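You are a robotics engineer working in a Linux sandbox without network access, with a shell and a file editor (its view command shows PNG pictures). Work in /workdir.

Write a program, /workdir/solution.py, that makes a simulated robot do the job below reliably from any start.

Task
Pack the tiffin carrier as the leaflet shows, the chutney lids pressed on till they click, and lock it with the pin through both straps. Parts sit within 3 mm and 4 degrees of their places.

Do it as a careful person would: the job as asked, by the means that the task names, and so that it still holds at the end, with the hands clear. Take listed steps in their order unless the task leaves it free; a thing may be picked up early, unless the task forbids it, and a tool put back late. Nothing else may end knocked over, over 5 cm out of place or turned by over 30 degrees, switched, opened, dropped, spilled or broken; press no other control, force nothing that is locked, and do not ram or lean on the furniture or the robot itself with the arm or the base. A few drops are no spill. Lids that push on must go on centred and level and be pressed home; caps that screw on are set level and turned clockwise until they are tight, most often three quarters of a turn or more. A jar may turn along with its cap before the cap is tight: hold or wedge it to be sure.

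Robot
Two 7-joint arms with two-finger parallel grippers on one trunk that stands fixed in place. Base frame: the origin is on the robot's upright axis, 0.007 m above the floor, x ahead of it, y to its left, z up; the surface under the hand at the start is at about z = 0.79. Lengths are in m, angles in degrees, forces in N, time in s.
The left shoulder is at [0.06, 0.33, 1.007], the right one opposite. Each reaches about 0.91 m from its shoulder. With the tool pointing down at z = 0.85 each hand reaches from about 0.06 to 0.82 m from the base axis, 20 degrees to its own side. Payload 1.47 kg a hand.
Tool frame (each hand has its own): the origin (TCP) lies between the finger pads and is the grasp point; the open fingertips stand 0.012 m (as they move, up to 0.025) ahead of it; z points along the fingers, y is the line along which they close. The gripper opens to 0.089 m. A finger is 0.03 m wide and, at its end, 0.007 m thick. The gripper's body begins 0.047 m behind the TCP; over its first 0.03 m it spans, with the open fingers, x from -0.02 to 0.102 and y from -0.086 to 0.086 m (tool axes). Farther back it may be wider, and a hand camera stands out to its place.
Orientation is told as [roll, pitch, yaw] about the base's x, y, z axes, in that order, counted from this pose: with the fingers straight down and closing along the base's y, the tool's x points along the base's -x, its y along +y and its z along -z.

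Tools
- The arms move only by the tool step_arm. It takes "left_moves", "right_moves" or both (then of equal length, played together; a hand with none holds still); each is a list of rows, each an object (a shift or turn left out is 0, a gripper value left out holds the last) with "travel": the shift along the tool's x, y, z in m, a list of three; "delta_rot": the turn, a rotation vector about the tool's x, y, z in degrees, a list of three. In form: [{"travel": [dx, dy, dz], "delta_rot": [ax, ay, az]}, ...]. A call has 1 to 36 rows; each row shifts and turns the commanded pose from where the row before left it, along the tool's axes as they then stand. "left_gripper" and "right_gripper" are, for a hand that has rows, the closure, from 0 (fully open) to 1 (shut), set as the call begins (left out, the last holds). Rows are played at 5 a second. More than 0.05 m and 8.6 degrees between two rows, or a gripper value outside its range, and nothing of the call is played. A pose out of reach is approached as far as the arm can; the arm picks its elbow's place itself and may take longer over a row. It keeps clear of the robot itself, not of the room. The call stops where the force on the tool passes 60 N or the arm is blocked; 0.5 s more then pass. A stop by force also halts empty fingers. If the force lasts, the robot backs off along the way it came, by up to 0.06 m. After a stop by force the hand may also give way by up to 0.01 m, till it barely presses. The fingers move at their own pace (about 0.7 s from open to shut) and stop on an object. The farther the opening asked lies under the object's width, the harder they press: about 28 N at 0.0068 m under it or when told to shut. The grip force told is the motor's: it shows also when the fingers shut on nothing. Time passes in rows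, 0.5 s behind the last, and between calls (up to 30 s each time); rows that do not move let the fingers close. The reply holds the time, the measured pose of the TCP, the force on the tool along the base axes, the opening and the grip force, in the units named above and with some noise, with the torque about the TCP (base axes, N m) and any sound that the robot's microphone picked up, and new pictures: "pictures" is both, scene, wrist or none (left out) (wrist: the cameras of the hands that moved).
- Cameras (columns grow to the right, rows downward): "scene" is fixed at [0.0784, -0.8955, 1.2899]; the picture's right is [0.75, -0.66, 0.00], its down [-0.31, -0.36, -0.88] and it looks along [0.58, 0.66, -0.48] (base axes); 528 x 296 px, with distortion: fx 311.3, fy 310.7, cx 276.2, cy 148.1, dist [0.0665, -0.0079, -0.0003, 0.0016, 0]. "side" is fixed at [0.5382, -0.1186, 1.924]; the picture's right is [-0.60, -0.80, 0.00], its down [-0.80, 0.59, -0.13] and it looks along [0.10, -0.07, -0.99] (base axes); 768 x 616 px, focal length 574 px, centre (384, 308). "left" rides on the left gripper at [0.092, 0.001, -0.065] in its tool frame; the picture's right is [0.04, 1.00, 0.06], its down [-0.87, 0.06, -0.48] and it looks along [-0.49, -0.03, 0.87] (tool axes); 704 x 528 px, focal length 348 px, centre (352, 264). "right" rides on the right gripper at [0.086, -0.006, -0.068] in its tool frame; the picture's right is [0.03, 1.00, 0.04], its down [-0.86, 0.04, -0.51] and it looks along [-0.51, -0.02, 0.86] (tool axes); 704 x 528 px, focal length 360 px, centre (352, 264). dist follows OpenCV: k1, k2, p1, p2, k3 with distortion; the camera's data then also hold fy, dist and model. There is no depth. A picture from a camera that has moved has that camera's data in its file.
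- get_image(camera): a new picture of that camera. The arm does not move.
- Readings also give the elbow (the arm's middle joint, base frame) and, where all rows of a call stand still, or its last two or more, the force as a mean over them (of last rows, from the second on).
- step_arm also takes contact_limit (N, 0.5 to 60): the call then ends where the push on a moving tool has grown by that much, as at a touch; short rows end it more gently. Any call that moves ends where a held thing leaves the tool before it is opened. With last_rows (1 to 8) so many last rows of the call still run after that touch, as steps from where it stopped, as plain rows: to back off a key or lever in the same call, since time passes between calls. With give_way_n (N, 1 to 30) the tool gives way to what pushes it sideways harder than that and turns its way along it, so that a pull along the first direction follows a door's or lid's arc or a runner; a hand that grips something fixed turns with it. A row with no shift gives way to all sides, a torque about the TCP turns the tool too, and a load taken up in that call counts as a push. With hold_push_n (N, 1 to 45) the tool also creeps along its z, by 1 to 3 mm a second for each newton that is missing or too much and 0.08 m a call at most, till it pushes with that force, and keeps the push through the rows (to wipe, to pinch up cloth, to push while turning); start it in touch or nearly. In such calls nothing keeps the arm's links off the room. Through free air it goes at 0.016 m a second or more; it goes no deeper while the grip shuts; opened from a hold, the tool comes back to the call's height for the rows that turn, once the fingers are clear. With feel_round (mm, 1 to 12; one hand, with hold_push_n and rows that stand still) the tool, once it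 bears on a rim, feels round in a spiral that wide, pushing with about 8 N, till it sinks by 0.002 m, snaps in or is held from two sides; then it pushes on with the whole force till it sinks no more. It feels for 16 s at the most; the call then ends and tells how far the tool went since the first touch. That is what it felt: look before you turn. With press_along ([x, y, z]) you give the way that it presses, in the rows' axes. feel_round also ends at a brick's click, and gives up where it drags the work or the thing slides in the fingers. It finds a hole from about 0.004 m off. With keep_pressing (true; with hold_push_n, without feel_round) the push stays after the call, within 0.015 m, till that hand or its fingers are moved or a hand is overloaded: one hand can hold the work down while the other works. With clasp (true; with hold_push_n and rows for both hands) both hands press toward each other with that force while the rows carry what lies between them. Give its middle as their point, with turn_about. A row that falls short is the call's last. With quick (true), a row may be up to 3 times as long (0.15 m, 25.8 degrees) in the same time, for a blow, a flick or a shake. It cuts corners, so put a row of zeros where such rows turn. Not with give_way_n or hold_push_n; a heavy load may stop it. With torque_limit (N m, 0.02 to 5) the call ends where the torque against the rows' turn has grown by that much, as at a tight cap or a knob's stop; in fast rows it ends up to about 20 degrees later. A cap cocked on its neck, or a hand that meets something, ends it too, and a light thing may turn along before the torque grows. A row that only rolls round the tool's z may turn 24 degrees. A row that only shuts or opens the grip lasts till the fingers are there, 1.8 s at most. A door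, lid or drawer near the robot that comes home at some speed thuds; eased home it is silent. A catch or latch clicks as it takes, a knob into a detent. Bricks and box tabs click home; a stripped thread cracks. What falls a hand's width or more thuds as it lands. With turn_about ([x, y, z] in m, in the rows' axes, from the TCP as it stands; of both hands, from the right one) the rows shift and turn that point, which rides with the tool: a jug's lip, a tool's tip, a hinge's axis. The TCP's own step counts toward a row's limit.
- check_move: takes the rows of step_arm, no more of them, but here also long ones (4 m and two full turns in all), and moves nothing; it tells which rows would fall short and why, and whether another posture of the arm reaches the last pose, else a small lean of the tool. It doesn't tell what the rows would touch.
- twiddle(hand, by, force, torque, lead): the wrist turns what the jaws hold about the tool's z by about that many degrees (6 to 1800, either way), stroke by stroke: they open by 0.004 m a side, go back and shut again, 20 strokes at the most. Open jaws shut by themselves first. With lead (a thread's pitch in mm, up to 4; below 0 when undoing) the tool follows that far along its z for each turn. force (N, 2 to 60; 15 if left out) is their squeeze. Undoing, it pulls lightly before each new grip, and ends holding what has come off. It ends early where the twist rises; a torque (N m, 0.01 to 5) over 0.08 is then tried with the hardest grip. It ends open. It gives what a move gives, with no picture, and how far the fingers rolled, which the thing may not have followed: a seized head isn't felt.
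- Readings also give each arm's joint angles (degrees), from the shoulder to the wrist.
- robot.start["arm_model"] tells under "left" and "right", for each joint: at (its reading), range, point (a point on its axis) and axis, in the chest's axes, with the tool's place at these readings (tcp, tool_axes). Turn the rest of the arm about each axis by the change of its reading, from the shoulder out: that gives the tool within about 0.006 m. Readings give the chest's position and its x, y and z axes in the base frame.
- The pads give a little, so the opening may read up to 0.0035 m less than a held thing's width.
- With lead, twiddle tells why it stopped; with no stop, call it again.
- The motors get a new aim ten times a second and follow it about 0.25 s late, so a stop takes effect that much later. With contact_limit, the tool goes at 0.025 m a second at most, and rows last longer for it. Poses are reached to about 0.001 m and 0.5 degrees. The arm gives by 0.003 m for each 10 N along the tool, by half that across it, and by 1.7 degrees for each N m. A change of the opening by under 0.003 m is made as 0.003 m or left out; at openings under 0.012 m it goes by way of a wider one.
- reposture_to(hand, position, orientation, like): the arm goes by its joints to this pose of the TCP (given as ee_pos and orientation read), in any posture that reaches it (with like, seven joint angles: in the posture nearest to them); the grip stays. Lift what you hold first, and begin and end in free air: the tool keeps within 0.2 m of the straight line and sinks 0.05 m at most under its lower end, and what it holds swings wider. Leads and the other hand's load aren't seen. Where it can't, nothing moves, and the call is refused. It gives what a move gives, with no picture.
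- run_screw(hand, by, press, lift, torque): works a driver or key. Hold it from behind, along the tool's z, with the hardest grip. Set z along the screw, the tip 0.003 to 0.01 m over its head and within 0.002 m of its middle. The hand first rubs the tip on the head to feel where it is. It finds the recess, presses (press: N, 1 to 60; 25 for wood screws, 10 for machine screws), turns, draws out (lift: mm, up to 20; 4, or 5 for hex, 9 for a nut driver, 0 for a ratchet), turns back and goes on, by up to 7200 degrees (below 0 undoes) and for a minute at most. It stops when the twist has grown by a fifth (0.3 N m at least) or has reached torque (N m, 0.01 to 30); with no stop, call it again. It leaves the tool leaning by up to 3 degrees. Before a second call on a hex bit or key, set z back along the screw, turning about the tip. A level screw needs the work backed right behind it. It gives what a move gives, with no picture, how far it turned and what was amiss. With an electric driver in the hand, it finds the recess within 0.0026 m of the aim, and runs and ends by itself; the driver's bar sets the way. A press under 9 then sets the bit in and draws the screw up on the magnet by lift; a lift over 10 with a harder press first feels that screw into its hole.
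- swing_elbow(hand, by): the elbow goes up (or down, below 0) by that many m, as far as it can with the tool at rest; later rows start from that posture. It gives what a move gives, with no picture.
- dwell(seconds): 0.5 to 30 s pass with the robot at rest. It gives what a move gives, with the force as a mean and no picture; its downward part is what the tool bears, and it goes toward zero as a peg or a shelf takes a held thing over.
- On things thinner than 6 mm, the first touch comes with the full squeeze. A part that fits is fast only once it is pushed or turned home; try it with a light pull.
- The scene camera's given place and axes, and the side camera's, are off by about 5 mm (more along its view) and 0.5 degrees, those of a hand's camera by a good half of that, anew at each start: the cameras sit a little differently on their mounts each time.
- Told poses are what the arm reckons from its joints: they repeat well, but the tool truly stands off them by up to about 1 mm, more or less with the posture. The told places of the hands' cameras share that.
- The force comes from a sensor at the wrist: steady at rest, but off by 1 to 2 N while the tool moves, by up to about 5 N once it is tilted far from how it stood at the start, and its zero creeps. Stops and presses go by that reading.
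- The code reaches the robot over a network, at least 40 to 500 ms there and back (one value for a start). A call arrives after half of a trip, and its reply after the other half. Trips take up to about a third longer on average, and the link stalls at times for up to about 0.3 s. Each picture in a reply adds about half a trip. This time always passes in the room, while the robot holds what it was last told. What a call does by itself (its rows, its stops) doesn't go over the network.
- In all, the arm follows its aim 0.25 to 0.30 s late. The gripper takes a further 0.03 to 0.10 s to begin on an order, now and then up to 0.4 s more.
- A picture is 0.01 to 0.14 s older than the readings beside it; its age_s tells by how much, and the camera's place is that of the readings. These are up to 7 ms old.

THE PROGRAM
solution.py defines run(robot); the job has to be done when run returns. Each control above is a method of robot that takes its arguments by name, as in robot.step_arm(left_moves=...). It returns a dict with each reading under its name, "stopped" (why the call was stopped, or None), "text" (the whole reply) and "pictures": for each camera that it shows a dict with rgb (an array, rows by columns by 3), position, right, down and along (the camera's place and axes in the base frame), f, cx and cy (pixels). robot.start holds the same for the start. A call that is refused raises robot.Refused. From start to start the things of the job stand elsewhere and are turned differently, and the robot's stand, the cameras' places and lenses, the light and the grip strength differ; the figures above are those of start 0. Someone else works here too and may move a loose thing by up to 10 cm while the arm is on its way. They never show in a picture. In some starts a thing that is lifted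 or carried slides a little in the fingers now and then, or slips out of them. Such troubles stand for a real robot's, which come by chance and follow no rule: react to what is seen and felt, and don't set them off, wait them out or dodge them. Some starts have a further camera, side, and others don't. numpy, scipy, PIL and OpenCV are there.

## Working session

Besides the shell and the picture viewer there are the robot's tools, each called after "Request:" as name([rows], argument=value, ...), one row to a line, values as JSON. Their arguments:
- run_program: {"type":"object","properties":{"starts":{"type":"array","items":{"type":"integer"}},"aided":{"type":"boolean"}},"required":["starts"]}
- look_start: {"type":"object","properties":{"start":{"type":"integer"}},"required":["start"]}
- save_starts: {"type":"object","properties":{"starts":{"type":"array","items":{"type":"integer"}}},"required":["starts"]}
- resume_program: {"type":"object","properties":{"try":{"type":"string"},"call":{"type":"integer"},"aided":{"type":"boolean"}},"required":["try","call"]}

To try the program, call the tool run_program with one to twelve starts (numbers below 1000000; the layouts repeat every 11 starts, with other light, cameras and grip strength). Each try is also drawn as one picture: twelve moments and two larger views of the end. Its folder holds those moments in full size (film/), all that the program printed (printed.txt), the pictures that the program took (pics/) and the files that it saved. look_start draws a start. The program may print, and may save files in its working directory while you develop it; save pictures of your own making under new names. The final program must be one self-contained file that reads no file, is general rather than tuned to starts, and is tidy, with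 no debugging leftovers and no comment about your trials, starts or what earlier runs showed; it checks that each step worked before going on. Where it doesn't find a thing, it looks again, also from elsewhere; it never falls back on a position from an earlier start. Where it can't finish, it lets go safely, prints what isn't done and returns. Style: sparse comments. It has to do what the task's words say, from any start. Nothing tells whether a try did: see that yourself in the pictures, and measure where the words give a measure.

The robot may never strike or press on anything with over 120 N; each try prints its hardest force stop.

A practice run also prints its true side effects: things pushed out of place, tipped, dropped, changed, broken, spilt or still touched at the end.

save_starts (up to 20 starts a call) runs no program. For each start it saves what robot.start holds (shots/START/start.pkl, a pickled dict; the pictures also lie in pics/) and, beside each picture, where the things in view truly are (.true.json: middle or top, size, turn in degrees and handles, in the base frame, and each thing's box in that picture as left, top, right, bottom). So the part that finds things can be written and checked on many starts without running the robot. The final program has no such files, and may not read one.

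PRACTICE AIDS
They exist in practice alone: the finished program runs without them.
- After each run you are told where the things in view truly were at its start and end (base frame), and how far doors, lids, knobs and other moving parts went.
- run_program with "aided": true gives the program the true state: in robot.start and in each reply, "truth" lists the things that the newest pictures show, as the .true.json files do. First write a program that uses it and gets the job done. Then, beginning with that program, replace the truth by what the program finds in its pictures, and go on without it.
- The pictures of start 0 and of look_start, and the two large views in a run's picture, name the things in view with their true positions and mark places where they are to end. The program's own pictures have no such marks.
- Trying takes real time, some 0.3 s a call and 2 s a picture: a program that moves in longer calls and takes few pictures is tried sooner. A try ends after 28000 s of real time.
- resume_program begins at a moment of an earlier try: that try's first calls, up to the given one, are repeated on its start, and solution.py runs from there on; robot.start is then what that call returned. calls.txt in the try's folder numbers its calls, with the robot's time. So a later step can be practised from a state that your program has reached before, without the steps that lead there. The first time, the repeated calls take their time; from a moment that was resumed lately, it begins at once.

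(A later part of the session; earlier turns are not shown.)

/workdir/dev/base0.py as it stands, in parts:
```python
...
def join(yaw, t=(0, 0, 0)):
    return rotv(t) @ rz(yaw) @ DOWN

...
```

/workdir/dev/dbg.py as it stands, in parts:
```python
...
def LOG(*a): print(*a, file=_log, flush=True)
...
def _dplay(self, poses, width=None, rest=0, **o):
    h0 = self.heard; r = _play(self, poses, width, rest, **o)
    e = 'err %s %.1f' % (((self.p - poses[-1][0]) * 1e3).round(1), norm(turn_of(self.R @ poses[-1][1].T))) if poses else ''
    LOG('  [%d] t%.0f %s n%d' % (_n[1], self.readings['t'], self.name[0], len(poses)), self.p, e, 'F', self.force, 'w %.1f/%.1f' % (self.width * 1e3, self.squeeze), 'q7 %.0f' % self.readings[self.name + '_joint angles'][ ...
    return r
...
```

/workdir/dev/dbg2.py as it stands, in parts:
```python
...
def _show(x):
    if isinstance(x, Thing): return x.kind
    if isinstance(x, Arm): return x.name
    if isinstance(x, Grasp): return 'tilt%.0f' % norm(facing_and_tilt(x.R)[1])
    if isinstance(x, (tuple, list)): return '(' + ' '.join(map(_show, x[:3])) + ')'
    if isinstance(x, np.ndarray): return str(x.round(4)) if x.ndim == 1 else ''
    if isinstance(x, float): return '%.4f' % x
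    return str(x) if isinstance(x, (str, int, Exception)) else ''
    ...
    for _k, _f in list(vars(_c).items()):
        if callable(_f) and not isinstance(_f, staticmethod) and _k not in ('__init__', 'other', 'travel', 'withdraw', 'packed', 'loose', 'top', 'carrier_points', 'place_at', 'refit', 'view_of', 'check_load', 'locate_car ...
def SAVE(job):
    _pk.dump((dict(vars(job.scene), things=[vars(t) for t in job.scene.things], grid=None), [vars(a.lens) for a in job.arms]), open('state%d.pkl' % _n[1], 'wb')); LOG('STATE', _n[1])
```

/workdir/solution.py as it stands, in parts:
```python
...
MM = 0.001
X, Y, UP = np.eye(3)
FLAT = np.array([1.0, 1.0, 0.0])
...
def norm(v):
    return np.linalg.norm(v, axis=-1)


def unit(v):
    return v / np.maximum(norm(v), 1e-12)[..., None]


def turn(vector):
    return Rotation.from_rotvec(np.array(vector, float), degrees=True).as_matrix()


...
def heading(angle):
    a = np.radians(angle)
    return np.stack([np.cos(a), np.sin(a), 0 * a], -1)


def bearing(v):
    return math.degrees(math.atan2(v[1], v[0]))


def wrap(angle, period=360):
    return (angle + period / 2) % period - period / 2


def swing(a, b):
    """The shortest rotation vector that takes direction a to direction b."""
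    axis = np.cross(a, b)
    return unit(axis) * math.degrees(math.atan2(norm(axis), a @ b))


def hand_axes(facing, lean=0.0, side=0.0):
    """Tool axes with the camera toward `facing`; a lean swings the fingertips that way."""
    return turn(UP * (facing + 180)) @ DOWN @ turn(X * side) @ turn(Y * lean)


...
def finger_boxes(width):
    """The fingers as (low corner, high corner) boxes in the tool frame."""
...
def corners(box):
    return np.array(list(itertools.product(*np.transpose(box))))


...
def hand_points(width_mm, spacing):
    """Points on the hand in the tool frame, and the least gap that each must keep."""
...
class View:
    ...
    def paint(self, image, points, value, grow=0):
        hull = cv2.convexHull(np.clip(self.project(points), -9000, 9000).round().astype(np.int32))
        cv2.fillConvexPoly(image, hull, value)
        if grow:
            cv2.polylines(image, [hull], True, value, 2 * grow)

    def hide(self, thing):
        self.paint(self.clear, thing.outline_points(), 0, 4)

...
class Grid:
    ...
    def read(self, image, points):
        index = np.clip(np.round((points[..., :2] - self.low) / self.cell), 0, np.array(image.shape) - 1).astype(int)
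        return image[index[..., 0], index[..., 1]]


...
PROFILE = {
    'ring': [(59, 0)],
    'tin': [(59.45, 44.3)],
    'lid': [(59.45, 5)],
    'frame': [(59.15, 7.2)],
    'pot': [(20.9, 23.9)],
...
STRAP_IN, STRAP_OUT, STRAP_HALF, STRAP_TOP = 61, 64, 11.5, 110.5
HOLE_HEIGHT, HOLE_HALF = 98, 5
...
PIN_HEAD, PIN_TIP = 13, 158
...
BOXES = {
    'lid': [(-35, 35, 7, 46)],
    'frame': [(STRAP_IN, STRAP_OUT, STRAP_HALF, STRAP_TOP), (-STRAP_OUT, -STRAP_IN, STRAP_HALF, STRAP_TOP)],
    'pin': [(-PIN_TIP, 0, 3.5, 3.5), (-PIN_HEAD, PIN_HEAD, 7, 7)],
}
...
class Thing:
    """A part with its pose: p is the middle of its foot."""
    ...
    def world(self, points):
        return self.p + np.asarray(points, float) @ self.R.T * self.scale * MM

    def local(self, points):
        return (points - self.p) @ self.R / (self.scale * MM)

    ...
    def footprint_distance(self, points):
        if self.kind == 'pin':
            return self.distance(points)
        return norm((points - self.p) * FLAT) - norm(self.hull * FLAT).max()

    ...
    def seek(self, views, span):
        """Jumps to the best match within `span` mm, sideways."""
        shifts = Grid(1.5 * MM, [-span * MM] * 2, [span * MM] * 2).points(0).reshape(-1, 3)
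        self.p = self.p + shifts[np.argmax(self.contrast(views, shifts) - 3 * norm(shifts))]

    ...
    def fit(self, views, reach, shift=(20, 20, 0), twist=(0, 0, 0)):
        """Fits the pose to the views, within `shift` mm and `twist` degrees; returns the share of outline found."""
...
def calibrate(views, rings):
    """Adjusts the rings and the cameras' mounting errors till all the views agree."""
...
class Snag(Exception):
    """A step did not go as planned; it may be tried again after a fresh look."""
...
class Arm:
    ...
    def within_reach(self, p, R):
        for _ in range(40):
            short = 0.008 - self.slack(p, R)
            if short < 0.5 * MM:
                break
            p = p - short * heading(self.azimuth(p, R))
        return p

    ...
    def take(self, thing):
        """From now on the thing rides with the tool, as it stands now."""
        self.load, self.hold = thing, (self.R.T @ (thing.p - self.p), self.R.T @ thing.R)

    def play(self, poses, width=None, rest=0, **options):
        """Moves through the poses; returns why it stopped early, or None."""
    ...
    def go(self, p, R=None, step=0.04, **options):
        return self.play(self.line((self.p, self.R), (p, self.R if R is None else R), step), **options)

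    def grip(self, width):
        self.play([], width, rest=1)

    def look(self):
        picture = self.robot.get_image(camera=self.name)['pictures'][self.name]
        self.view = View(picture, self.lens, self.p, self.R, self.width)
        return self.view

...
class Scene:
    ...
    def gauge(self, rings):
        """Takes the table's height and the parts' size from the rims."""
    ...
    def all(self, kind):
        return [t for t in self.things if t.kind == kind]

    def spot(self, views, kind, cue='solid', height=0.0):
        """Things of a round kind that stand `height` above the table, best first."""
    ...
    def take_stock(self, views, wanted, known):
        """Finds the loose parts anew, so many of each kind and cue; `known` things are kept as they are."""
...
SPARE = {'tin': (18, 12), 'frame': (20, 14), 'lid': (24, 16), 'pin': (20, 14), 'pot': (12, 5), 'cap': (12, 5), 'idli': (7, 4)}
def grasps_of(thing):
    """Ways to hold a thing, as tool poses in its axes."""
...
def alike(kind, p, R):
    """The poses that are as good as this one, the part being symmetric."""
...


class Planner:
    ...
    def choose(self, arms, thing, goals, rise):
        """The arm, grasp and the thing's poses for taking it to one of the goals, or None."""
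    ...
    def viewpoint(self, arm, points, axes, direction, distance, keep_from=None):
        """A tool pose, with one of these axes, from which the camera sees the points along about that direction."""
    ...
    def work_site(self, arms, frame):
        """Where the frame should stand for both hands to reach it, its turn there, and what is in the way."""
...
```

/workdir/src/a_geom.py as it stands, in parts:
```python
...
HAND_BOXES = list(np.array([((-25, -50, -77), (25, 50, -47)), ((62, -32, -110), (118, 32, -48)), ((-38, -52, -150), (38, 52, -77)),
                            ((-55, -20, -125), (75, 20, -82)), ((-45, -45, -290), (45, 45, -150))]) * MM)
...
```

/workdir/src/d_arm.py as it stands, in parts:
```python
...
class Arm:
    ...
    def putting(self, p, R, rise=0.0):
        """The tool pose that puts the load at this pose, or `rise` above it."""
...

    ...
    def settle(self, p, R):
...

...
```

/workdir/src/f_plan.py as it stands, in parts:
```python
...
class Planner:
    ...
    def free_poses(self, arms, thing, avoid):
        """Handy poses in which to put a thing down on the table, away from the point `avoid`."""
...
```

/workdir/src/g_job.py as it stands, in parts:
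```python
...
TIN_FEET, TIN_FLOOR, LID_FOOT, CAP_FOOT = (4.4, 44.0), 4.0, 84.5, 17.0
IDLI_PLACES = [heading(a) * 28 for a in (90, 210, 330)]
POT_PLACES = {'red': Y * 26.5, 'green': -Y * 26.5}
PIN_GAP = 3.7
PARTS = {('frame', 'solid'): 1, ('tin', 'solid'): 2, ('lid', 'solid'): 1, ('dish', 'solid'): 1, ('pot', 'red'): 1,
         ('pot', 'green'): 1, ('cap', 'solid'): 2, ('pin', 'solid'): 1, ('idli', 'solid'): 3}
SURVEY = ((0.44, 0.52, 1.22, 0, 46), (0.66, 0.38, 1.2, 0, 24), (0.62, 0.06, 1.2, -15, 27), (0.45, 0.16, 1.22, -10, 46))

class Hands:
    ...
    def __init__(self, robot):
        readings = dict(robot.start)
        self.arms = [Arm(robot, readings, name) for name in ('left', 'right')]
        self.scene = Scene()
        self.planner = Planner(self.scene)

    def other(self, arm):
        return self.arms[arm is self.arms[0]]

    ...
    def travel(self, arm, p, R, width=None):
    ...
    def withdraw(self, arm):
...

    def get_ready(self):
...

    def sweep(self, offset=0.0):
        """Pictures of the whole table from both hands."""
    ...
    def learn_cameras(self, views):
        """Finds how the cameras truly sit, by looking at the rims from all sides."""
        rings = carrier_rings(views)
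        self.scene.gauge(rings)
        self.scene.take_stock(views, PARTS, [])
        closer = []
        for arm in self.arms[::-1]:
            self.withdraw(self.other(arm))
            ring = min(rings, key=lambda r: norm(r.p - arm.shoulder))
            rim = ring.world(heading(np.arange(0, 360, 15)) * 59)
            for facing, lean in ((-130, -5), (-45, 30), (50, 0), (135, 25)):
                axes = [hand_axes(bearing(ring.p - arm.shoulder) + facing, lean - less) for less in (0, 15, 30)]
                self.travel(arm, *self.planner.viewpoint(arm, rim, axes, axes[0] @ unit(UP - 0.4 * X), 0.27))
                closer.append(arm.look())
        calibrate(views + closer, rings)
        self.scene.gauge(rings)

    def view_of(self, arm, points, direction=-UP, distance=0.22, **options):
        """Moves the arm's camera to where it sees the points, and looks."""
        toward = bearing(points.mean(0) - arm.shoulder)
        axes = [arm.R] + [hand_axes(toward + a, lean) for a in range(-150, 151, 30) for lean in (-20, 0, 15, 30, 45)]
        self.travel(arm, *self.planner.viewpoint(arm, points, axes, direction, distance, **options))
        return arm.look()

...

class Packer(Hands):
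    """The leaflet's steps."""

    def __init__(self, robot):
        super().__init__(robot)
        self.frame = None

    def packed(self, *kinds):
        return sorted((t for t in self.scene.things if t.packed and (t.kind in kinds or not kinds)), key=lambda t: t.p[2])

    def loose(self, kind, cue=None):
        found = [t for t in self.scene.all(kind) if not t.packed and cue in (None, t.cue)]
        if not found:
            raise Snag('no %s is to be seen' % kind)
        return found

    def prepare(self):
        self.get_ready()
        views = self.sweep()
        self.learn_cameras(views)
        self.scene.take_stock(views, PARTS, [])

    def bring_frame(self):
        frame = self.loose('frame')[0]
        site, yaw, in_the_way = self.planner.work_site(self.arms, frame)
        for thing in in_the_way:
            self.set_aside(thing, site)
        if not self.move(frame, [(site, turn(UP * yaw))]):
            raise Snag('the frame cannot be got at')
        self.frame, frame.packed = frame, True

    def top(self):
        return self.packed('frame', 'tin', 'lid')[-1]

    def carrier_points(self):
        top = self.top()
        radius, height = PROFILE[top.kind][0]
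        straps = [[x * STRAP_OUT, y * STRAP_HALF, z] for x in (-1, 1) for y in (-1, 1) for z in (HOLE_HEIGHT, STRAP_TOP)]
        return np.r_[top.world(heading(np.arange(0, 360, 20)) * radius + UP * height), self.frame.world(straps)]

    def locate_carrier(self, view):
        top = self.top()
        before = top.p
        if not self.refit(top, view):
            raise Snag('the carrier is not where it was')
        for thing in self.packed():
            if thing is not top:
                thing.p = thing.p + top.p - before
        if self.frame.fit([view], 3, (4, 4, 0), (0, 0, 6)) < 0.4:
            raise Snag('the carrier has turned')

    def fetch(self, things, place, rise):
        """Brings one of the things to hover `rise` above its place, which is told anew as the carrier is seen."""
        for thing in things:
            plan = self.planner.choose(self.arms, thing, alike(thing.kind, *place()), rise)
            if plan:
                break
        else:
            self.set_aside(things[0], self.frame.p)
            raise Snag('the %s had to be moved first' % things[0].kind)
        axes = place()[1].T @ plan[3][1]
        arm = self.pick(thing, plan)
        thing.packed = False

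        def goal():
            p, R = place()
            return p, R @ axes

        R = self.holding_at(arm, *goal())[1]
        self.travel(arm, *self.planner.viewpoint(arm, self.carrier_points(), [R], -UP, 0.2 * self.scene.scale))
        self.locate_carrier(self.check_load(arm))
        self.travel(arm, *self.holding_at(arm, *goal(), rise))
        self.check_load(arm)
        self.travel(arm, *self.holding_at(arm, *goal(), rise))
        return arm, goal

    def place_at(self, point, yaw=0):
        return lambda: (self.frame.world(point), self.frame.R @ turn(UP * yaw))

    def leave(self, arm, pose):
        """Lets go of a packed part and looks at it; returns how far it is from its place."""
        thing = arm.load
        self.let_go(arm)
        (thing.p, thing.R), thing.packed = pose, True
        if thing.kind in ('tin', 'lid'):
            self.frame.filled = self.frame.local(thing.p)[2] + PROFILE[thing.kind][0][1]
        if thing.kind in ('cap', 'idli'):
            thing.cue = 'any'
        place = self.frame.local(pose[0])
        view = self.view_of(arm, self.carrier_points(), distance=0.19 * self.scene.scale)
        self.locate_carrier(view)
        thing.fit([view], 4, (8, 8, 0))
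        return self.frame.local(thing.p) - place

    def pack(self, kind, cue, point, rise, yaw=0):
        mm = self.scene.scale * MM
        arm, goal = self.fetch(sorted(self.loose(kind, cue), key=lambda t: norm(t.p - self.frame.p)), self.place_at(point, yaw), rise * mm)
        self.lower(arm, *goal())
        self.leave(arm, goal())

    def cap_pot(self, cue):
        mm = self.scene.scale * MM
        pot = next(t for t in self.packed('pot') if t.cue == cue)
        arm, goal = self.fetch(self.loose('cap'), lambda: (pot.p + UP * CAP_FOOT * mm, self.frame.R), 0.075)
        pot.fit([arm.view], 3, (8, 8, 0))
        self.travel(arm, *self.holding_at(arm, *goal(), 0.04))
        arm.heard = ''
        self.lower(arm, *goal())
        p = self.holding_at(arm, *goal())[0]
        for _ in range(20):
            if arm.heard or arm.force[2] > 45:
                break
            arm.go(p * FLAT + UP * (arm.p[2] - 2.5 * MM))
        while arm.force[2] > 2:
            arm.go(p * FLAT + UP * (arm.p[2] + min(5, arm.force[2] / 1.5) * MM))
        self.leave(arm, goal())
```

```bash
cd /workdir && python - <<'E'
s=open('src/g_job.py').read()
head=s[:s.index("    def view_of(self")]
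hands=head+'''    def view_of(self, arm, points, direction=-UP, distance=0.22, beside=None):
        """Moves the arm's camera to where it sees the points, keeping off the arm `beside`, and looks."""
        toward = bearing(points.mean(0) - arm.shoulder)
        axes = [arm.R] + [hand_axes(toward + a, lean) for a in range(-150, 151, 30) for lean in (-20, 0, 15, 30, 45)]
        busy = beside and hand_points(round(beside.width / MM), 14 * MM)[0] @ beside.R.T + beside.p
        self.travel(arm, *self.planner.viewpoint(arm, points, axes, direction, distance, busy))
        view = arm.look()
        for box in finger_boxes(beside.width) + HAND_BOXES if beside else []:
            view.paint(view.clear, corners(box) @ beside.R.T + beside.p, 0, 4)
        return view

    @staticmethod
    def refit(thing, view):
        """Corrects the place of a thing that should be about where it was last seen."""
        twin = copy.copy(thing)
        twin.seek([view], 14)
        if twin.fit([view], 3, twist=(0, 0, 10 * (thing.kind in BOXES))) < 0.5:
            return False
        thing.p, thing.R = twin.p, twin.R
        return True

    def pick(self, thing, plan, lift=0.012):
        arm, grasp, (_, axes), _ = plan
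        axes = thing.R.T @ axes
        opening = grasp.width + SPARE[thing.kind][thing.packed] * MM
        self.withdraw(self.other(arm))

        def pose(rise=0.0):
            return thing.p + thing.R @ axes @ grasp.p + UP * rise, thing.R @ axes @ grasp.R

        p, R = pose(0.11 if thing.kind in ('tin', 'lid') else 0.08)
        self.travel(arm, arm.within_reach(p, R), R, opening)
        if not self.refit(thing, arm.look()):
            raise Snag('the %s is not where it was' % thing.kind)
        above = pose(min(thing.hull[:, 2].max(), 0.035) + 0.01)
        self.travel(arm, *above)
        arm.settle(*above)
        if arm.go(*pose(), contact_limit=3) and arm.p[2] > pose()[0][2] + 2.5 * MM:
            raise Snag('the fingers met something at the %s' % thing.kind)
        if thing.kind == 'idli':
            arm.grip(grasp.width - 3.5 * MM)
            held = arm.squeeze > 0.6
        else:
            arm.grip(grasp.width - 6 * MM if thing.kind == 'pot' else 0)
            held = arm.squeeze > 5 and -min(4 * MM, 0.6 * grasp.width) < arm.width - grasp.width < 3 * MM
        if not held:
            arm.grip(opening)
            raise Snag('the fingers missed the %s' % thing.kind)
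        thing.p, thing.R = thing.p + arm.R[:, 1] * (arm.R[:, 1] @ (arm.p - pose()[0])), thing.R @ axes
        arm.take(thing)
        arm.go(arm.p + UP * lift)
        return arm

    @staticmethod
    def check_load(arm):
        """Looks at how the load sits in the fingers; returns the view, with the load masked."""
        view, load = arm.look(), arm.load
        shift, twist = PLAY[load.kind]
        twins = [copy.copy(load) for _ in range(3)]
        shares = []
        for k, twin in enumerate(twins):
            twin.p, twin.cue = load.p - UP * 5 * k * MM, load.cue if load.kind in ('pot', 'tin') else 'any'
            shares.append(twin.fit([view], 3.5, shift, twist, (arm.p + arm.R[:, 2] * 0.015, arm.R)) - 0.08 * k)
        if max(shares) > 0.4:
            load.p, load.R = twins[np.argmax(shares)].p, twins[np.argmax(shares)].R
            arm.take(load)
        view.hide(load)
        return view

    @staticmethod
    def lower(arm, p, R):
        """Lets the load down to a pose till it bears; returns how far above that it stopped."""
        kind = arm.load.kind
        limit = 4 if kind in ('tin', 'lid', 'frame') else 2.5
        p, R = arm.putting(p, R)
        near = p + UP * {'cap': 11, 'idli': 4, 'pot': 4}.get(kind, 8) * arm.load.scale * MM
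        if arm.p[2] < near[2] + 2 * MM or not arm.go(near, R, contact_limit=limit):
            arm.settle(near, R)
            arm.go(p - UP * (0.5 if kind == 'idli' else 7) * MM, R, step=2 * MM, contact_limit=limit)
        return arm.p[2] - p[2]

    @staticmethod
    def let_go(arm):
        load, arm.load = arm.load, None
        arm.grip(grasps_of(load)[0].width + SPARE[load.kind][1] * MM)
        arm.go(arm.within_reach(arm.p + UP * 0.045, arm.R), step=0.015)

    def put_down(self, arm, pose):
        thing = arm.load
        self.travel(arm, *arm.putting(*pose, 0.03))
        self.check_load(arm)
        if self.lower(arm, *pose) > 8 * MM:
            raise Snag('something is under the %s' % thing.kind)
        self.let_go(arm)
        thing.p, thing.R = pose

    def move(self, thing, poses):
        """Takes a thing to one of these poses, if a hand can."""
        plan = self.planner.choose(self.arms, thing, poses, 0.03)
        if plan:
            self.put_down(self.pick(thing, plan), plan[3])
        return bool(plan)

    def set_aside(self, thing, avoid):
        """Puts a thing where it is out of the way and easy to take; food stays in its dish."""
        dishes = [dish for dish in self.scene.all('dish') if dish.footprint_distance(thing.p) < 0]
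        if dishes:
            poses = alike(thing.kind, dishes[0].p * FLAT + UP * thing.p[2], thing.R)
        else:
            poses = self.planner.free_poses(self.arms, thing, avoid)
        if not self.move(thing, poses):
            raise Snag('the %s cannot be got at' % thing.kind)

    def free_hands(self):
        """Puts back what the hands still hold and takes them clear of the table."""
        for arm in sorted(self.arms, key=lambda a: a.holding):
            try:
                if arm.holding:
                    self.put_down(arm, arm.origin)
            except Snag:
                if arm.holding:
                    arm.go(arm.p * FLAT + UP * self.scene.z, contact_limit=3)
                    self.let_go(arm)
            arm.load = None
            arm.go(arm.within_reach(arm.p * FLAT + UP * max(arm.p[2], self.scene.z + 0.2), arm.R))
            self.withdraw(arm)
'''
hands=hands.replace('''SURVEY = (''','''# How a load may shift (mm) and turn (degrees) in the fingers, in the tool's axes.
PLAY = {'tin': ((2, 1, 8), (3, 6, 2)), 'frame': ((4, 1, 8), (3, 6, 2)), 'lid': ((4, 1, 8), (6, 6, 1)), 'pin': ((1, 1, 4), (0, 1, 2)),
        'pot': ((2, 1, 3), (0, 1, 0)), 'cap': ((2, 1, 3), (0, 1, 0)), 'idli': ((2, 1, 3), (0, 1, 0))}
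SURVEY = (''')
open('src/g_hands.py','w').write(hands)
import os; os.rename('src/g_job.py','dev/old_g_job.py')
open('src/h_job.py','w').write('''

class Packer(Hands):
    """The leaflet's steps. Each may be begun again after a snag and goes on from what is packed."""

    def __init__(self, robot):
        super().__init__(robot)
        self.frame = None

    def packed(self, *kinds):
        return sorted((t for t in self.scene.things if t.packed and (t.kind in kinds or not kinds)), key=lambda t: t.p[2])

    def packed_at(self, kind, place):
        return next((t for t in self.packed(kind) if norm(t.p - place()[0]) < 0.018), None)

    def loose(self, kind, cue=None):
        found = [t for t in self.scene.all(kind) if not t.packed and cue in (None, t.cue)]
        if not found:
            raise Snag('no %s is to be seen' % kind)
        return found

    def look_round(self, attempt):
        """Finds the carrier and all the loose parts, from other places at each attempt."""
        views = self.sweep(0.04 * (attempt % 3))
        if not self.calibrated:
            self.learn_cameras(views)
        if self.frame and len(self.packed()) == 1:
            self.frame.packed, self.frame = False, None
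        if self.frame:
            self.find_carrier(views)
        wanted = dict(PARTS)
        for thing in self.packed():
            wanted[thing.kind, thing.cue if thing.kind == 'pot' else 'solid'] -= 1
        self.scene.take_stock(views, wanted, self.packed())

    def top(self):
        return self.packed('frame', 'tin', 'lid')[-1]

    def carrier_points(self):
        top = self.top()
        radius, height = PROFILE[top.kind][0]
        straps = [[x * STRAP_OUT, y * STRAP_HALF, z] for x in (-1, 1) for y in (-1, 1) for z in (HOLE_HEIGHT, STRAP_TOP)]
        return np.r_[top.world(heading(np.arange(0, 360, 20)) * radius + UP * height), self.frame.world(straps)]

    def shift_carrier(self, shift, yaw=0.0):
        centre, spin = self.frame.p, turn(UP * yaw)
        for thing in self.packed():
            thing.p, thing.R = centre + shift + spin @ (thing.p - centre), spin @ thing.R

    def find_carrier(self, views):
        top, frame = self.top(), copy.copy(self.frame)
        found = [t for t in self.scene.spot(views, top.kind, height=frame.local(top.p)[2]) if norm(t.p - top.p) < 0.15]
        if not found:
            raise Snag('the carrier is not to be seen')
        self.shift_carrier(found[0].p - top.p)
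        frame.p = self.frame.p
        frame.spin(views, frame.yaw + np.arange(-60, 61, 2.0))
        self.shift_carrier(0, wrap(frame.yaw - self.frame.yaw))

    def locate_carrier(self, view):
        top = copy.copy(self.top())
        if not self.refit(top, view):
            raise Snag('the carrier is not where it was')
        self.shift_carrier(top.p - self.top().p)
        self.top().R = top.R
        if self.frame.fit([view], 3, (4, 4, 0), (0, 0, 6)) < 0.4:
            raise Snag('the carrier has turned')

    def place_at(self, point, yaw=0):
        """Tells a place in the carrier as that was last seen, halving the play between tins and frame."""
        def place():
            below = [t for t in self.packed('frame', 'tin') if self.frame.local(t.p)[2] < point[2] - 2][-1]
            share = 1 if point[2] >= LID_FOOT else 0.5
            return self.frame.world(point) + (below.p - self.frame.p) * FLAT * share, self.frame.R @ turn(UP * yaw)
        return place

    def take_for(self, things, place, rise, lift=0.012):
        """Picks one of the things up so that it can go to the place; returns the arm and the load's goal."""
        for relay in (True, False):
            for thing in sorted(things, key=lambda t: norm(t.p - self.frame.p)):
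                plan = self.planner.choose(self.arms, thing, alike(thing.kind, *place()), rise)
                if plan:
                    axes = place()[1].T @ plan[3][1]
                    return self.pick(thing, plan, lift), lambda: (place()[0], place()[1] @ axes)
            if relay and not things[0].packed:
                self.set_aside(things[0], self.frame.p)
        raise Snag('the %s cannot be got at' % things[0].kind)

    def fetch(self, things, place, rise):
        """Brings one of the things to hover `rise` above its place."""
        arm, goal = self.take_for(things, place, rise)
        axes = [arm.putting(*goal())[1]]
        self.travel(arm, *self.planner.viewpoint(arm, self.carrier_points(), axes, -UP, 0.2 * self.scene.scale))
        self.locate_carrier(self.check_load(arm))
        self.travel(arm, *arm.putting(*goal(), rise))
        self.check_load(arm)
        arm.settle(*arm.putting(*goal(), rise))
        return arm, goal

    def seat(self, arm, goal):
        """Lowers a tin or the lid into its seat, edging away from whatever holds it up."""
        aside = np.zeros(3)
        for _ in range(7):
            p, R = goal()
            arm.play([], rest=2)
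            force, moment = arm.force, arm.moment
            if self.lower(arm, p + aside, R) < 2.2 * MM:
                return
            arm.go(arm.p - UP * 5 * MM, rest=2)
            contact = arm.p + np.cross(UP, arm.moment - moment) / max((arm.force - force)[2], 1)
            step = unit((arm.load.p - contact) * FLAT) * 1.1 * MM
            arm.go(arm.p + UP * 9 * MM)
            self.check_load(arm)
            aside += step
            arm.settle(*arm.putting(p + aside, R, arm.load.p[2] - p[2]))
        raise Snag('the %s does not go home' % arm.load.kind)

    def leave(self, arm, goal):
        """Lets go of a part that is now packed."""
        thing, pose = arm.load, goal()
        self.let_go(arm)
        (thing.p, thing.R), thing.packed = pose, True
        if thing.kind in ('tin', 'lid'):
            self.frame.filled = self.frame.local(thing.p)[2] + PROFILE[thing.kind][0][1]
        if thing.kind in ('cap', 'idli', 'pin'):
            thing.cue = 'any'
        return thing

    def nearest_arm(self):
        return min(self.arms, key=lambda a: norm(a.p - self.frame.p))

    def inspect(self, thing, place):
        """Looks at a packed part; returns how far it is off its place, in mm and in degrees."""
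        arm, distance = self.nearest_arm(), 0.19 * self.scene.scale
        self.withdraw(self.other(arm))
        view = self.view_of(arm, self.carrier_points(), distance=distance)
        self.locate_carrier(view)
        angle = 0.0
        if thing.kind in ('tin', 'lid'):
            twin = copy.copy(thing)
            slant = self.view_of(arm, self.carrier_points(), unit(-UP - unit(arm.R[:, 0] * FLAT)), distance)
            twin.fit([view, slant], 3, (6, 6, 6), (8, 8, 0))
            angle = max(norm(swing(UP, twin.R[:, 2])), abs(wrap(thing.yaw - self.frame.yaw - 90, 180)) / 2 * (thing.kind == 'lid'))
        elif thing.fit([view], 4, (8, 8, 0)) < 0.4 and not self.refit(thing, view):
            thing.packed = False
            raise Snag('the %s is not in the carrier' % thing.kind)
        return norm((thing.p - place()[0]) * FLAT) / MM, angle

    def pack(self, kind, cue, point, rise, yaw=0):
        """Puts a part in its place and corrects it till it is seen to sit there."""
        place = self.place_at(point, yaw)
        thing = self.packed_at(kind, place)
        for attempt in range(5):
            if thing:
                off, angle = self.inspect(thing, place)
                if angle < 1.3 and off < (3 if kind in ('tin', 'lid') else min(1.3 + 0.3 * attempt, 2.4)):
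                    return
                arm, goal = self.take_for([thing], place, 0.008, 0.006)
            else:
                arm, goal = self.fetch(self.loose(kind, cue), place, rise * self.scene.scale * MM)
            if kind in ('tin', 'lid'):
                self.seat(arm, goal)
            elif self.lower(arm, *goal()) > 6 * MM:
                raise Snag('something is under the %s' % kind)
            thing = self.leave(arm, goal)
        raise Snag('the %s does not stay in its place' % kind)

    def bring_frame(self):
        """Stands the frame where both hands reach it, its straps left and right."""
        if self.frame:
            return
        frame = self.loose('frame')[0]
        site, yaw, in_the_way = self.planner.work_site(self.arms, frame)
        if norm(site - frame.p) > 0.03 or abs(wrap(yaw - frame.yaw)) > 10:
            for thing in in_the_way:
                self.set_aside(thing, site)
            if not self.move(frame, [(site, turn(UP * yaw))]):
                raise Snag('the frame cannot be got at')
        self.frame, frame.packed = frame, True

    @staticmethod
    def press(arm, most):
        """Presses straight down till there is a click or the force is `most`, and eases off."""
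        p, R, arm.heard = arm.p, arm.R, ''
        while not arm.heard and arm.force[2] < most and arm.p[2] > p[2] - 0.016:
            arm.go(p * FLAT + UP * (arm.p[2] - 3 * MM), R)
        for _ in range(15):
            if arm.force[2] > 2:
                arm.go(p * FLAT + UP * (arm.p[2] + min(6, arm.force[2] / 1.3) * MM), R)
        return bool(arm.heard)

    def cap_pot(self, cue):
        mm = self.scene.scale * MM
        pot = next(t for t in self.packed('pot') if t.cue == cue)

        def place():
            return pot.p + UP * CAP_FOOT * mm, self.frame.R

        if not self.packed_at('cap', place):
            arm, goal = self.fetch(self.loose('cap'), place, 0.075)
            pot.fit([arm.view], 3, (8, 8, 0))
            for aside in (0 * X, X, -X, Y, -Y, 2 * X, -2 * X):
                p, R = goal()
                if self.lower(arm, p + arm.R @ aside * FLAT * 1.1 * MM, R) < 6 * mm:
                    break
                arm.go(arm.p + UP * 4 * MM)
            else:
                raise Snag('the cap does not go on the %s pot' % cue)
            if not self.press(arm, 45):
                raise Snag('the cap of the %s pot does not click' % cue)
            self.leave(arm, goal)
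        self.pack('cap', None, POT_PLACES[cue] + UP * (TIN_FEET[1] + TIN_FLOOR + CAP_FOOT), 0)

    def watch_pin(self, arm):
        """The free hand's camera measures how the pin stands to the straps."""
        pin, watcher = arm.load, self.other(arm)
        points = np.r_[self.carrier_points(), pin.world([X * x for x in np.linspace(-PIN_TIP, -70, 14)])]
        views = [self.view_of(watcher, points, self.frame.R @ unit(np.array([0.35, side, -1])), 0.24 * self.scene.scale, arm)
                 for side in (1, -0.3)]
        self.locate_carrier(views[-1])
        before = self.frame.p
        self.frame.fit(views, 2.5, (4, 4, 4), (0, 0, 4))
        pin.cue = 'any'
        if pin.fit(views, 5, (4, 3, 5), (0, 6, 1), (arm.p, pin.R)) < 0.3:
            raise Snag('the pin is not to be seen in the hand')
        arm.take(pin)

    def lock(self):
        def place(out=0.0):
            return self.frame.world([STRAP_OUT + PIN_GAP + PIN_HEAD + out, 0, HOLE_HEIGHT]), self.frame.R

        clear = PIN_TIP - PIN_HEAD + 8
        arm, _ = self.take_for(self.loose('pin'), place, 0)
        self.travel(arm, *arm.putting(*place(clear)))
        self.check_load(arm)
        out = clear
        for _ in range(8):
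            self.watch_pin(arm)
            arm.settle(*arm.putting(*place(out)))
            stop = 25 if out > 40 else 0
            blocked = arm.go(*arm.putting(*place(stop)), step=4 * MM, contact_limit=2.5)
            out = self.frame.local(arm.load.p)[0] - self.frame.local(place()[0])[0]
            if out < 1.5:
                break
            if blocked:
                out += 8
                arm.go(arm.p + self.frame.R[:, 0] * 8 * self.scene.scale * MM)
        else:
            arm.go(arm.p + self.frame.R[:, 0] * (clear - out) * self.scene.scale * MM, step=0.01)
            raise Snag('the pin does not go through')
        self.watch_pin(arm)
        arm.settle(*arm.putting(*place()))
        self.withdraw(self.other(arm))
        self.leave(arm, place)

    def steps(self):
        pack = functools.partial
        yield 'the frame', self.bring_frame
        yield 'the lower tin', pack(self.pack, 'tin', None, UP * TIN_FEET[0], 118)
        for k, point in enumerate(IDLI_PLACES):
            yield 'idli %d' % (k + 1), pack(self.pack, 'idli', None, point + UP * (TIN_FEET[0] + TIN_FLOOR), 55)
        yield 'the upper tin', pack(self.pack, 'tin', None, UP * TIN_FEET[1], 79)
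        for cue, point in POT_PLACES.items():
            yield 'the %s pot' % cue, pack(self.pack, 'pot', cue, point + UP * (TIN_FEET[1] + TIN_FLOOR), 55)
        for cue in POT_PLACES:
            yield 'the lid of the %s pot' % cue, pack(self.cap_pot, cue)
        yield 'the lid', pack(self.pack, 'lid', None, UP * LID_FOOT, 38, 90)
        yield 'the pin', self.lock


def run(robot):
    job = Packer(robot)
    to_do = collections.deque(job.steps())
    for attempt in range(MOST_SNAGS):
        try:
            job.free_hands() if job.scene.things else job.get_ready()
            job.look_round(attempt)
            job.bring_frame()
            while to_do:
                to_do[0][1]()
                to_do.popleft()
            break
        except (Snag, robot.Refused) as snag:
            print('Snag:', snag)
    try:
        job.free_hands()
    except (Snag, robot.Refused) as snag:
        print('The hands could not be taken clear:', snag)
    print('Not done: ' + ', '.join(name for name, _ in to_do) if to_do else 'The carrier is packed and locked.')
''')
p='src/g_hands.py'; s=open(p).read()
s=s.replace("        self.planner = Planner(self.scene)\n","        self.planner = Planner(self.scene)\n        self.calibrated = False\n")
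s=s.replace("        calibrate(views + closer, rings)\n        self.scene.gauge(rings)\n","        calibrate(views + closer, rings)\n        self.scene.gauge(rings)\n        self.calibrated = True\n")
s=s.replace("PIN_GAP = 3.7\n","PIN_GAP = 3.7\nMOST_SNAGS = 12\n")
open(p,'w').write(s)
E
python - <<'E'
p='/workdir/dev/dbg2.py'; s=open(p).read()
s=s.replace("'steps', 'middle', 'off_place')","'steps', 'packed_at', 'shift_carrier', 'nearest_arm', 'take_for', 'move')")
s=s[:s.index("def SAVE(job)")]+'''def _static(cls, name):
    f = getattr(cls, name)
    def g(*a, **k):
        r = f(*a, **k); LOG('<', name, _show(r)); return r
    setattr(cls, name, staticmethod(g))
_static(Hands, 'lower'); _static(Packer, 'press')
def SAVE(job, done):
    _pk.dump((dict(vars(job.scene), things=[vars(t) for t in job.scene.things], grid=None), [vars(a.lens) for a in job.arms], done), open('state%d.pkl' % _n[1], 'wb')); LOG('STATE', _n[1], done)
_steps = Packer.steps
RESUME = None
def _dsteps(self):
    skip = 0
    if RESUME:
        d, lenses, skip = _pk.load(open(RESUME, 'rb')); th = d.pop('things'); d.pop('grid'); vars(self.scene).update(d)
        for t in th:
            T = Thing(t['kind'], t['p'], t['scale']); vars(T).update(t); self.scene.things.append(T)
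        for a, l in zip(self.arms, lenses): vars(a.lens).update(l); a.play([], rest=1); a.look()
        self.calibrated = True; self.frame = (self.packed('frame') or [None])[0]
        for name in ('free_hands', 'look_round'):
            setattr(self, name, lambda *a, name=name: delattr(self, name))
    def wrapped(k, name, f):
        def g():
            if k >= STOP_AT: return
            SAVE(self, k); LOG('=====', name); f()
        return g
    return [(name, wrapped(k, name, f)) for k, (name, f) in enumerate(_steps(self))][skip:]
Packer.steps = _dsteps; STOP_AT = 99; MOST_SNAGS = 4
_run = run
def run(robot):
    import traceback
    try: _run(robot)
    except Exception: LOG(traceback.format_exc()); print(traceback.format_exc()[-300:])
'''
open(p,'w').write(s)
p='/workdir/dev/dbg.py'; s=open(p).read()
s=s.replace("'F', self.force,","'F', self.force.round(1), 'M', self.moment,")
open(p,'w').write(s)
E
cat > dev/build.sh <<'E'
#!/bin/sh
cd /workdir; cat src/[a-h]_*.py dev/dbg.py dev/dbg2.py > solution.py; for l in "$@"; do echo "$l" >> solution.py; done; python -m pyflakes solution.py 2>/dev/null | head; python -m py_compile solution.py
E
chmod +x dev/build.sh; dev/build.sh; grep -h " push " runs/006_start10/printed.txt | head -12 | cut -c1-140
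```

```text
130.6 right push [ 0.7626 -0.207   0.791 ]  F [0.1, -0.1, 1.9] M [0.01, -0.01, 0.0] w 0.0552 27.1  
131.4 right push [ 0.7625 -0.2068  0.7909]  F [-0.9, -0.3, 4.4] M [-0.01, 0.03, 0.0] w 0.0552 28.0  
132.2 right push [ 0.7627 -0.2068  0.7909]  F [0.1, -0.2, 4.4] M [-0.01, 0.06, 0.01] w 0.0552 28.1  
132.9 right push [ 0.763  -0.2067  0.7908]  F [0.2, -0.6, 6.6] M [0.0, 0.06, 0.01] w 0.0552 27.7  
133.7 right push [ 0.763  -0.2066  0.7908]  F [0.3, 0.2, 7.3] M [-0.01, 0.07, 0.01] w 0.0552 27.8  
134.6 right push [ 0.7632 -0.2067  0.7905]  F [-1.0, -0.1, 9.0] M [0.01, 0.03, 0.0] w 0.0552 28.1  
135.4 right push [ 0.7633 -0.2068  0.7904]  F [-1.5, -0.2, 10.0] M [0.01, 0.08, 0.01] w 0.0552 27.6  
136.2 right push [ 0.7636 -0.2068  0.7903]  F [-2.5, -0.5, 11.3] M [0.03, 0.06, 0.01] w 0.0552 28.0  
136.9 right push [ 0.7636 -0.207   0.7893]  F [-2.1, -0.5, 11.4] M [0.02, 0.09, 0.01] w 0.0552 27.8  {'heard': 'snap'}
137.7 right push [ 0.7638 -0.2069  0.7893]  F [-1.3, -0.7, 12.9] M [0.01, 0.13, 0.0] w 0.0552 27.8  
138.5 right push [ 0.7639 -0.2069  0.7893]  F [-2.0, -0.7, 14.5] M [-0.04, 0.2, 0.02] w 0.0552 28.1  
139.3 right push [ 0.7641 -0.2069  0.7893]  F [-2.5, -1.0, 15.9] M [-0.02, 0.2, 0.01] w 0.0552 27.7  
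```

```bash
cd /workdir && sed -i 's/arm.p\[2\] > p\[2\] - 0.016/arm.p[2] > p[2] - 0.008/' src/h_job.py && dev/build.sh "MOST_SNAGS = 2"
```

```text
(no output)
```

Request:
run_program(starts=[4,0,6], aided=true)

```text
start 4: the program ran to its end; ended at 281 s after 129 calls; force stops 0; side effects: none; picture: runs/010_start4/film.png
truly, at the start (base frame, m): tiffin frame middle [0.753, -0.176, 0.769], turned -128.0 degrees; tiffin tin middle [0.592, -0.011, 0.733], turned 169.0 degrees; tiffin tin middle [0.575, -0.238, 0.733], turned -175.0 degrees; idli middle [0.773, 0.207, 0.723], turned 17.0 degrees; idli middle [0.684, 0.241, 0.723], turned 97.0 degrees; idli middle [0.705, 0.183, 0.723], turned -104.0 degrees; mint chutney pot middle [0.61, -0.404, 0.722], turned 178.0 degrees; tomato chutney pot middle [0.627, -0.473, 0.722], turned 167.0 degrees; tiffin lid middle [0.76, 0.014, 0.734], turned -72.0 degrees; locking pin middle [0.725, -0.43, 0.714], turned -58.0 degrees; chutney pot lid middle [0.477, -0.396, 0.714], turned 169.0 degrees; chutney pot lid middle [0.527, -0.483, 0.714], turned 166.0 degrees; cream cleaner middle [0.485, -0.674, 0.813], turned 62.0 degrees
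truly, at the end (base frame, m): tiffin frame middle [0.58, -0.07, 0.769], turned -90.0 degrees; tiffin tin middle [0.581, -0.069, 0.738], turned -160.0 degrees; tiffin tin middle [0.575, -0.238, 0.733], turned -175.0 degrees; idli middle [0.773, 0.207, 0.723], turned 17.0 degrees; idli middle [0.684, 0.241, 0.723], turned 97.0 degrees; idli middle [0.705, 0.182, 0.723], turned -104.0 degrees; mint chutney pot middle [0.61, -0.404, 0.722], turned 178.0 degrees; tomato chutney pot middle [0.627, -0.473, 0.722], turned 167.0 degrees; tiffin lid middle [0.76, 0.014, 0.734], turned -72.0 degrees; locking pin middle [0.725, -0.43, 0.714], turned -58.0 degrees; chutney pot lid middle [0.477, -0.396, 0.714], turned 169.0 degrees; chutney pot lid middle [0.527, -0.483, 0.714], turned 166.0 degrees
Snag: the fingers missed the tin
Snag: the left arm did not get there: out of reach
Not done: idli 1, idli 2, idli 3, the upper tin, the red pot, the green pot, the lid of the red pot, the lid of the green pot, the lid, the pin

start 0: the program ran to its end; ended at 553 s after 232 calls; force stops 0; side effects: none; picture: runs/010_start0/film.png
truly, at the start (base frame, m): tiffin frame middle [0.745, -0.217, 0.861], turned -119.0 degrees; tiffin tin middle [0.858, -0.017, 0.819], turned 169.0 degrees; tiffin tin middle [0.539, -0.267, 0.819], turned 173.0 degrees; idli middle [0.719, 0.178, 0.807], turned -27.0 degrees; idli middle [0.656, 0.229, 0.807], turned 150.0 degrees; idli middle [0.652, 0.135, 0.807], turned -97.0 degrees; mint chutney pot middle [0.585, -0.477, 0.805], turned 160.0 degrees; tomato chutney pot middle [0.541, -0.573, 0.805], turned -157.0 degrees; tiffin lid middle [0.568, -0.071, 0.82], turned -87.0 degrees; locking pin middle [0.699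, -0.501, 0.797], turned -118.0 degrees; chutney pot lid middle [0.469, -0.426, 0.797], turned 149.0 degrees; chutney pot lid middle [0.433, -0.568, 0.797], turned 149.0 degrees; steel idli dish middle [0.69, 0.183, 0.802], turned 175.0 degrees
truly, at the end (base frame, m): tiffin frame middle [0.591, 0.0, 0.861], turned -90.0 degrees; tiffin tin middle [0.591, 0.001, 0.825], turned 167.0 degrees; tiffin tin middle [0.539, -0.267, 0.819], turned 173.0 degrees; idli middle [0.573, 0.032, 0.813], turned 62.0 degrees; idli middle [0.689, 0.183, 0.807], turned -91.0 degrees; idli middle [0.626, 0.0, 0.813], turned 43.0 degrees; mint chutney pot middle [0.585, -0.477, 0.805], turned 160.0 degrees; tomato chutney pot middle [0.541, -0.573, 0.805], turned -157.0 degrees; tiffin lid middle [0.681, 0.39, 0.82], turned -26.0 degrees; locking pin middle [0.699, -0.501, 0.797], turned -118.0 degrees; chutney pot lid middle [0.469, -0.426, 0.797], turned 149.0 degrees; chutney pot lid middle [0.433, -0.568, 0.797], turned 149.0 degrees
Snag: the idli cannot be got at
Snag: the idli cannot be got at
Not done: idli 3, the upper tin, the red pot, the green pot, the lid of the red pot, the lid of the green pot, the lid, the pin

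start 6: the program ran to its end; ended at 388 s after 194 calls; force stops 0; side effects: none; picture: runs/010_start6/film.png
truly, at the start (base frame, m): tiffin frame middle [0.755, -0.191, 0.753], turned -112.0 degrees; tiffin tin middle [0.596, 0.001, 0.72], turned 178.0 degrees; tiffin tin middle [0.57, -0.218, 0.72], turned -179.0 degrees; idli middle [0.693, 0.196, 0.711], turned 54.0 degrees; idli middle [0.643, 0.234, 0.711], turned 10.0 degrees; idli middle [0.612, 0.185, 0.711], turned 51.0 degrees; mint chutney pot middle [0.592, -0.477, 0.71], turned 156.0 degrees; tomato chutney pot middle [0.609, -0.349, 0.71], turned -174.0 degrees; tiffin lid middle [0.758, 0.026, 0.721], turned -88.0 degrees; locking pin middle [0.746, -0.346, 0.703], turned -117.0 degrees; chutney pot lid middle [0.504, -0.377, 0.703], turned 165.0 degrees; chutney pot lid middle [0.5, -0.483, 0.703], turned 150.0 degrees; steel idli dish middle [0.652, 0.2, 0.707], turned 160.0 degrees
truly, at the end (base frame, m): tiffin frame middle [0.591, 0.0, 0.753], turned -90.0 degrees; tiffin tin middle [0.64, 0.378, 0.72], turned -121.0 degrees; tiffin tin middle [0.591, 0.0, 0.725], turned -168.0 degrees; idli middle [0.571, -0.012, 0.716], turned -146.0 degrees; idli middle [0.644, 0.234, 0.711], turned 10.0 degrees; idli middle [0.621, -0.002, 0.716], turned -159.0 degrees; mint chutney pot middle [0.592, -0.477, 0.71], turned 156.0 degrees; tomato chutney pot middle [0.609, -0.349, 0.71], turned -174.0 degrees; tiffin lid middle [0.758, 0.026, 0.721], turned -88.0 degrees; locking pin middle [0.746, -0.346, 0.703], turned -117.0 degrees; chutney pot lid middle [0.504, -0.377, 0.703], turned 165.0 degrees; chutney pot lid middle [0.5, -0.483, 0.703], turned 150.0 degrees
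Snag: something is under the idli
Snag: something is under the idli
Not done: idli 2, idli 3, the upper tin, the red pot, the green pot, the lid of the red pot, the lid of the green pot, the lid, the pin
```

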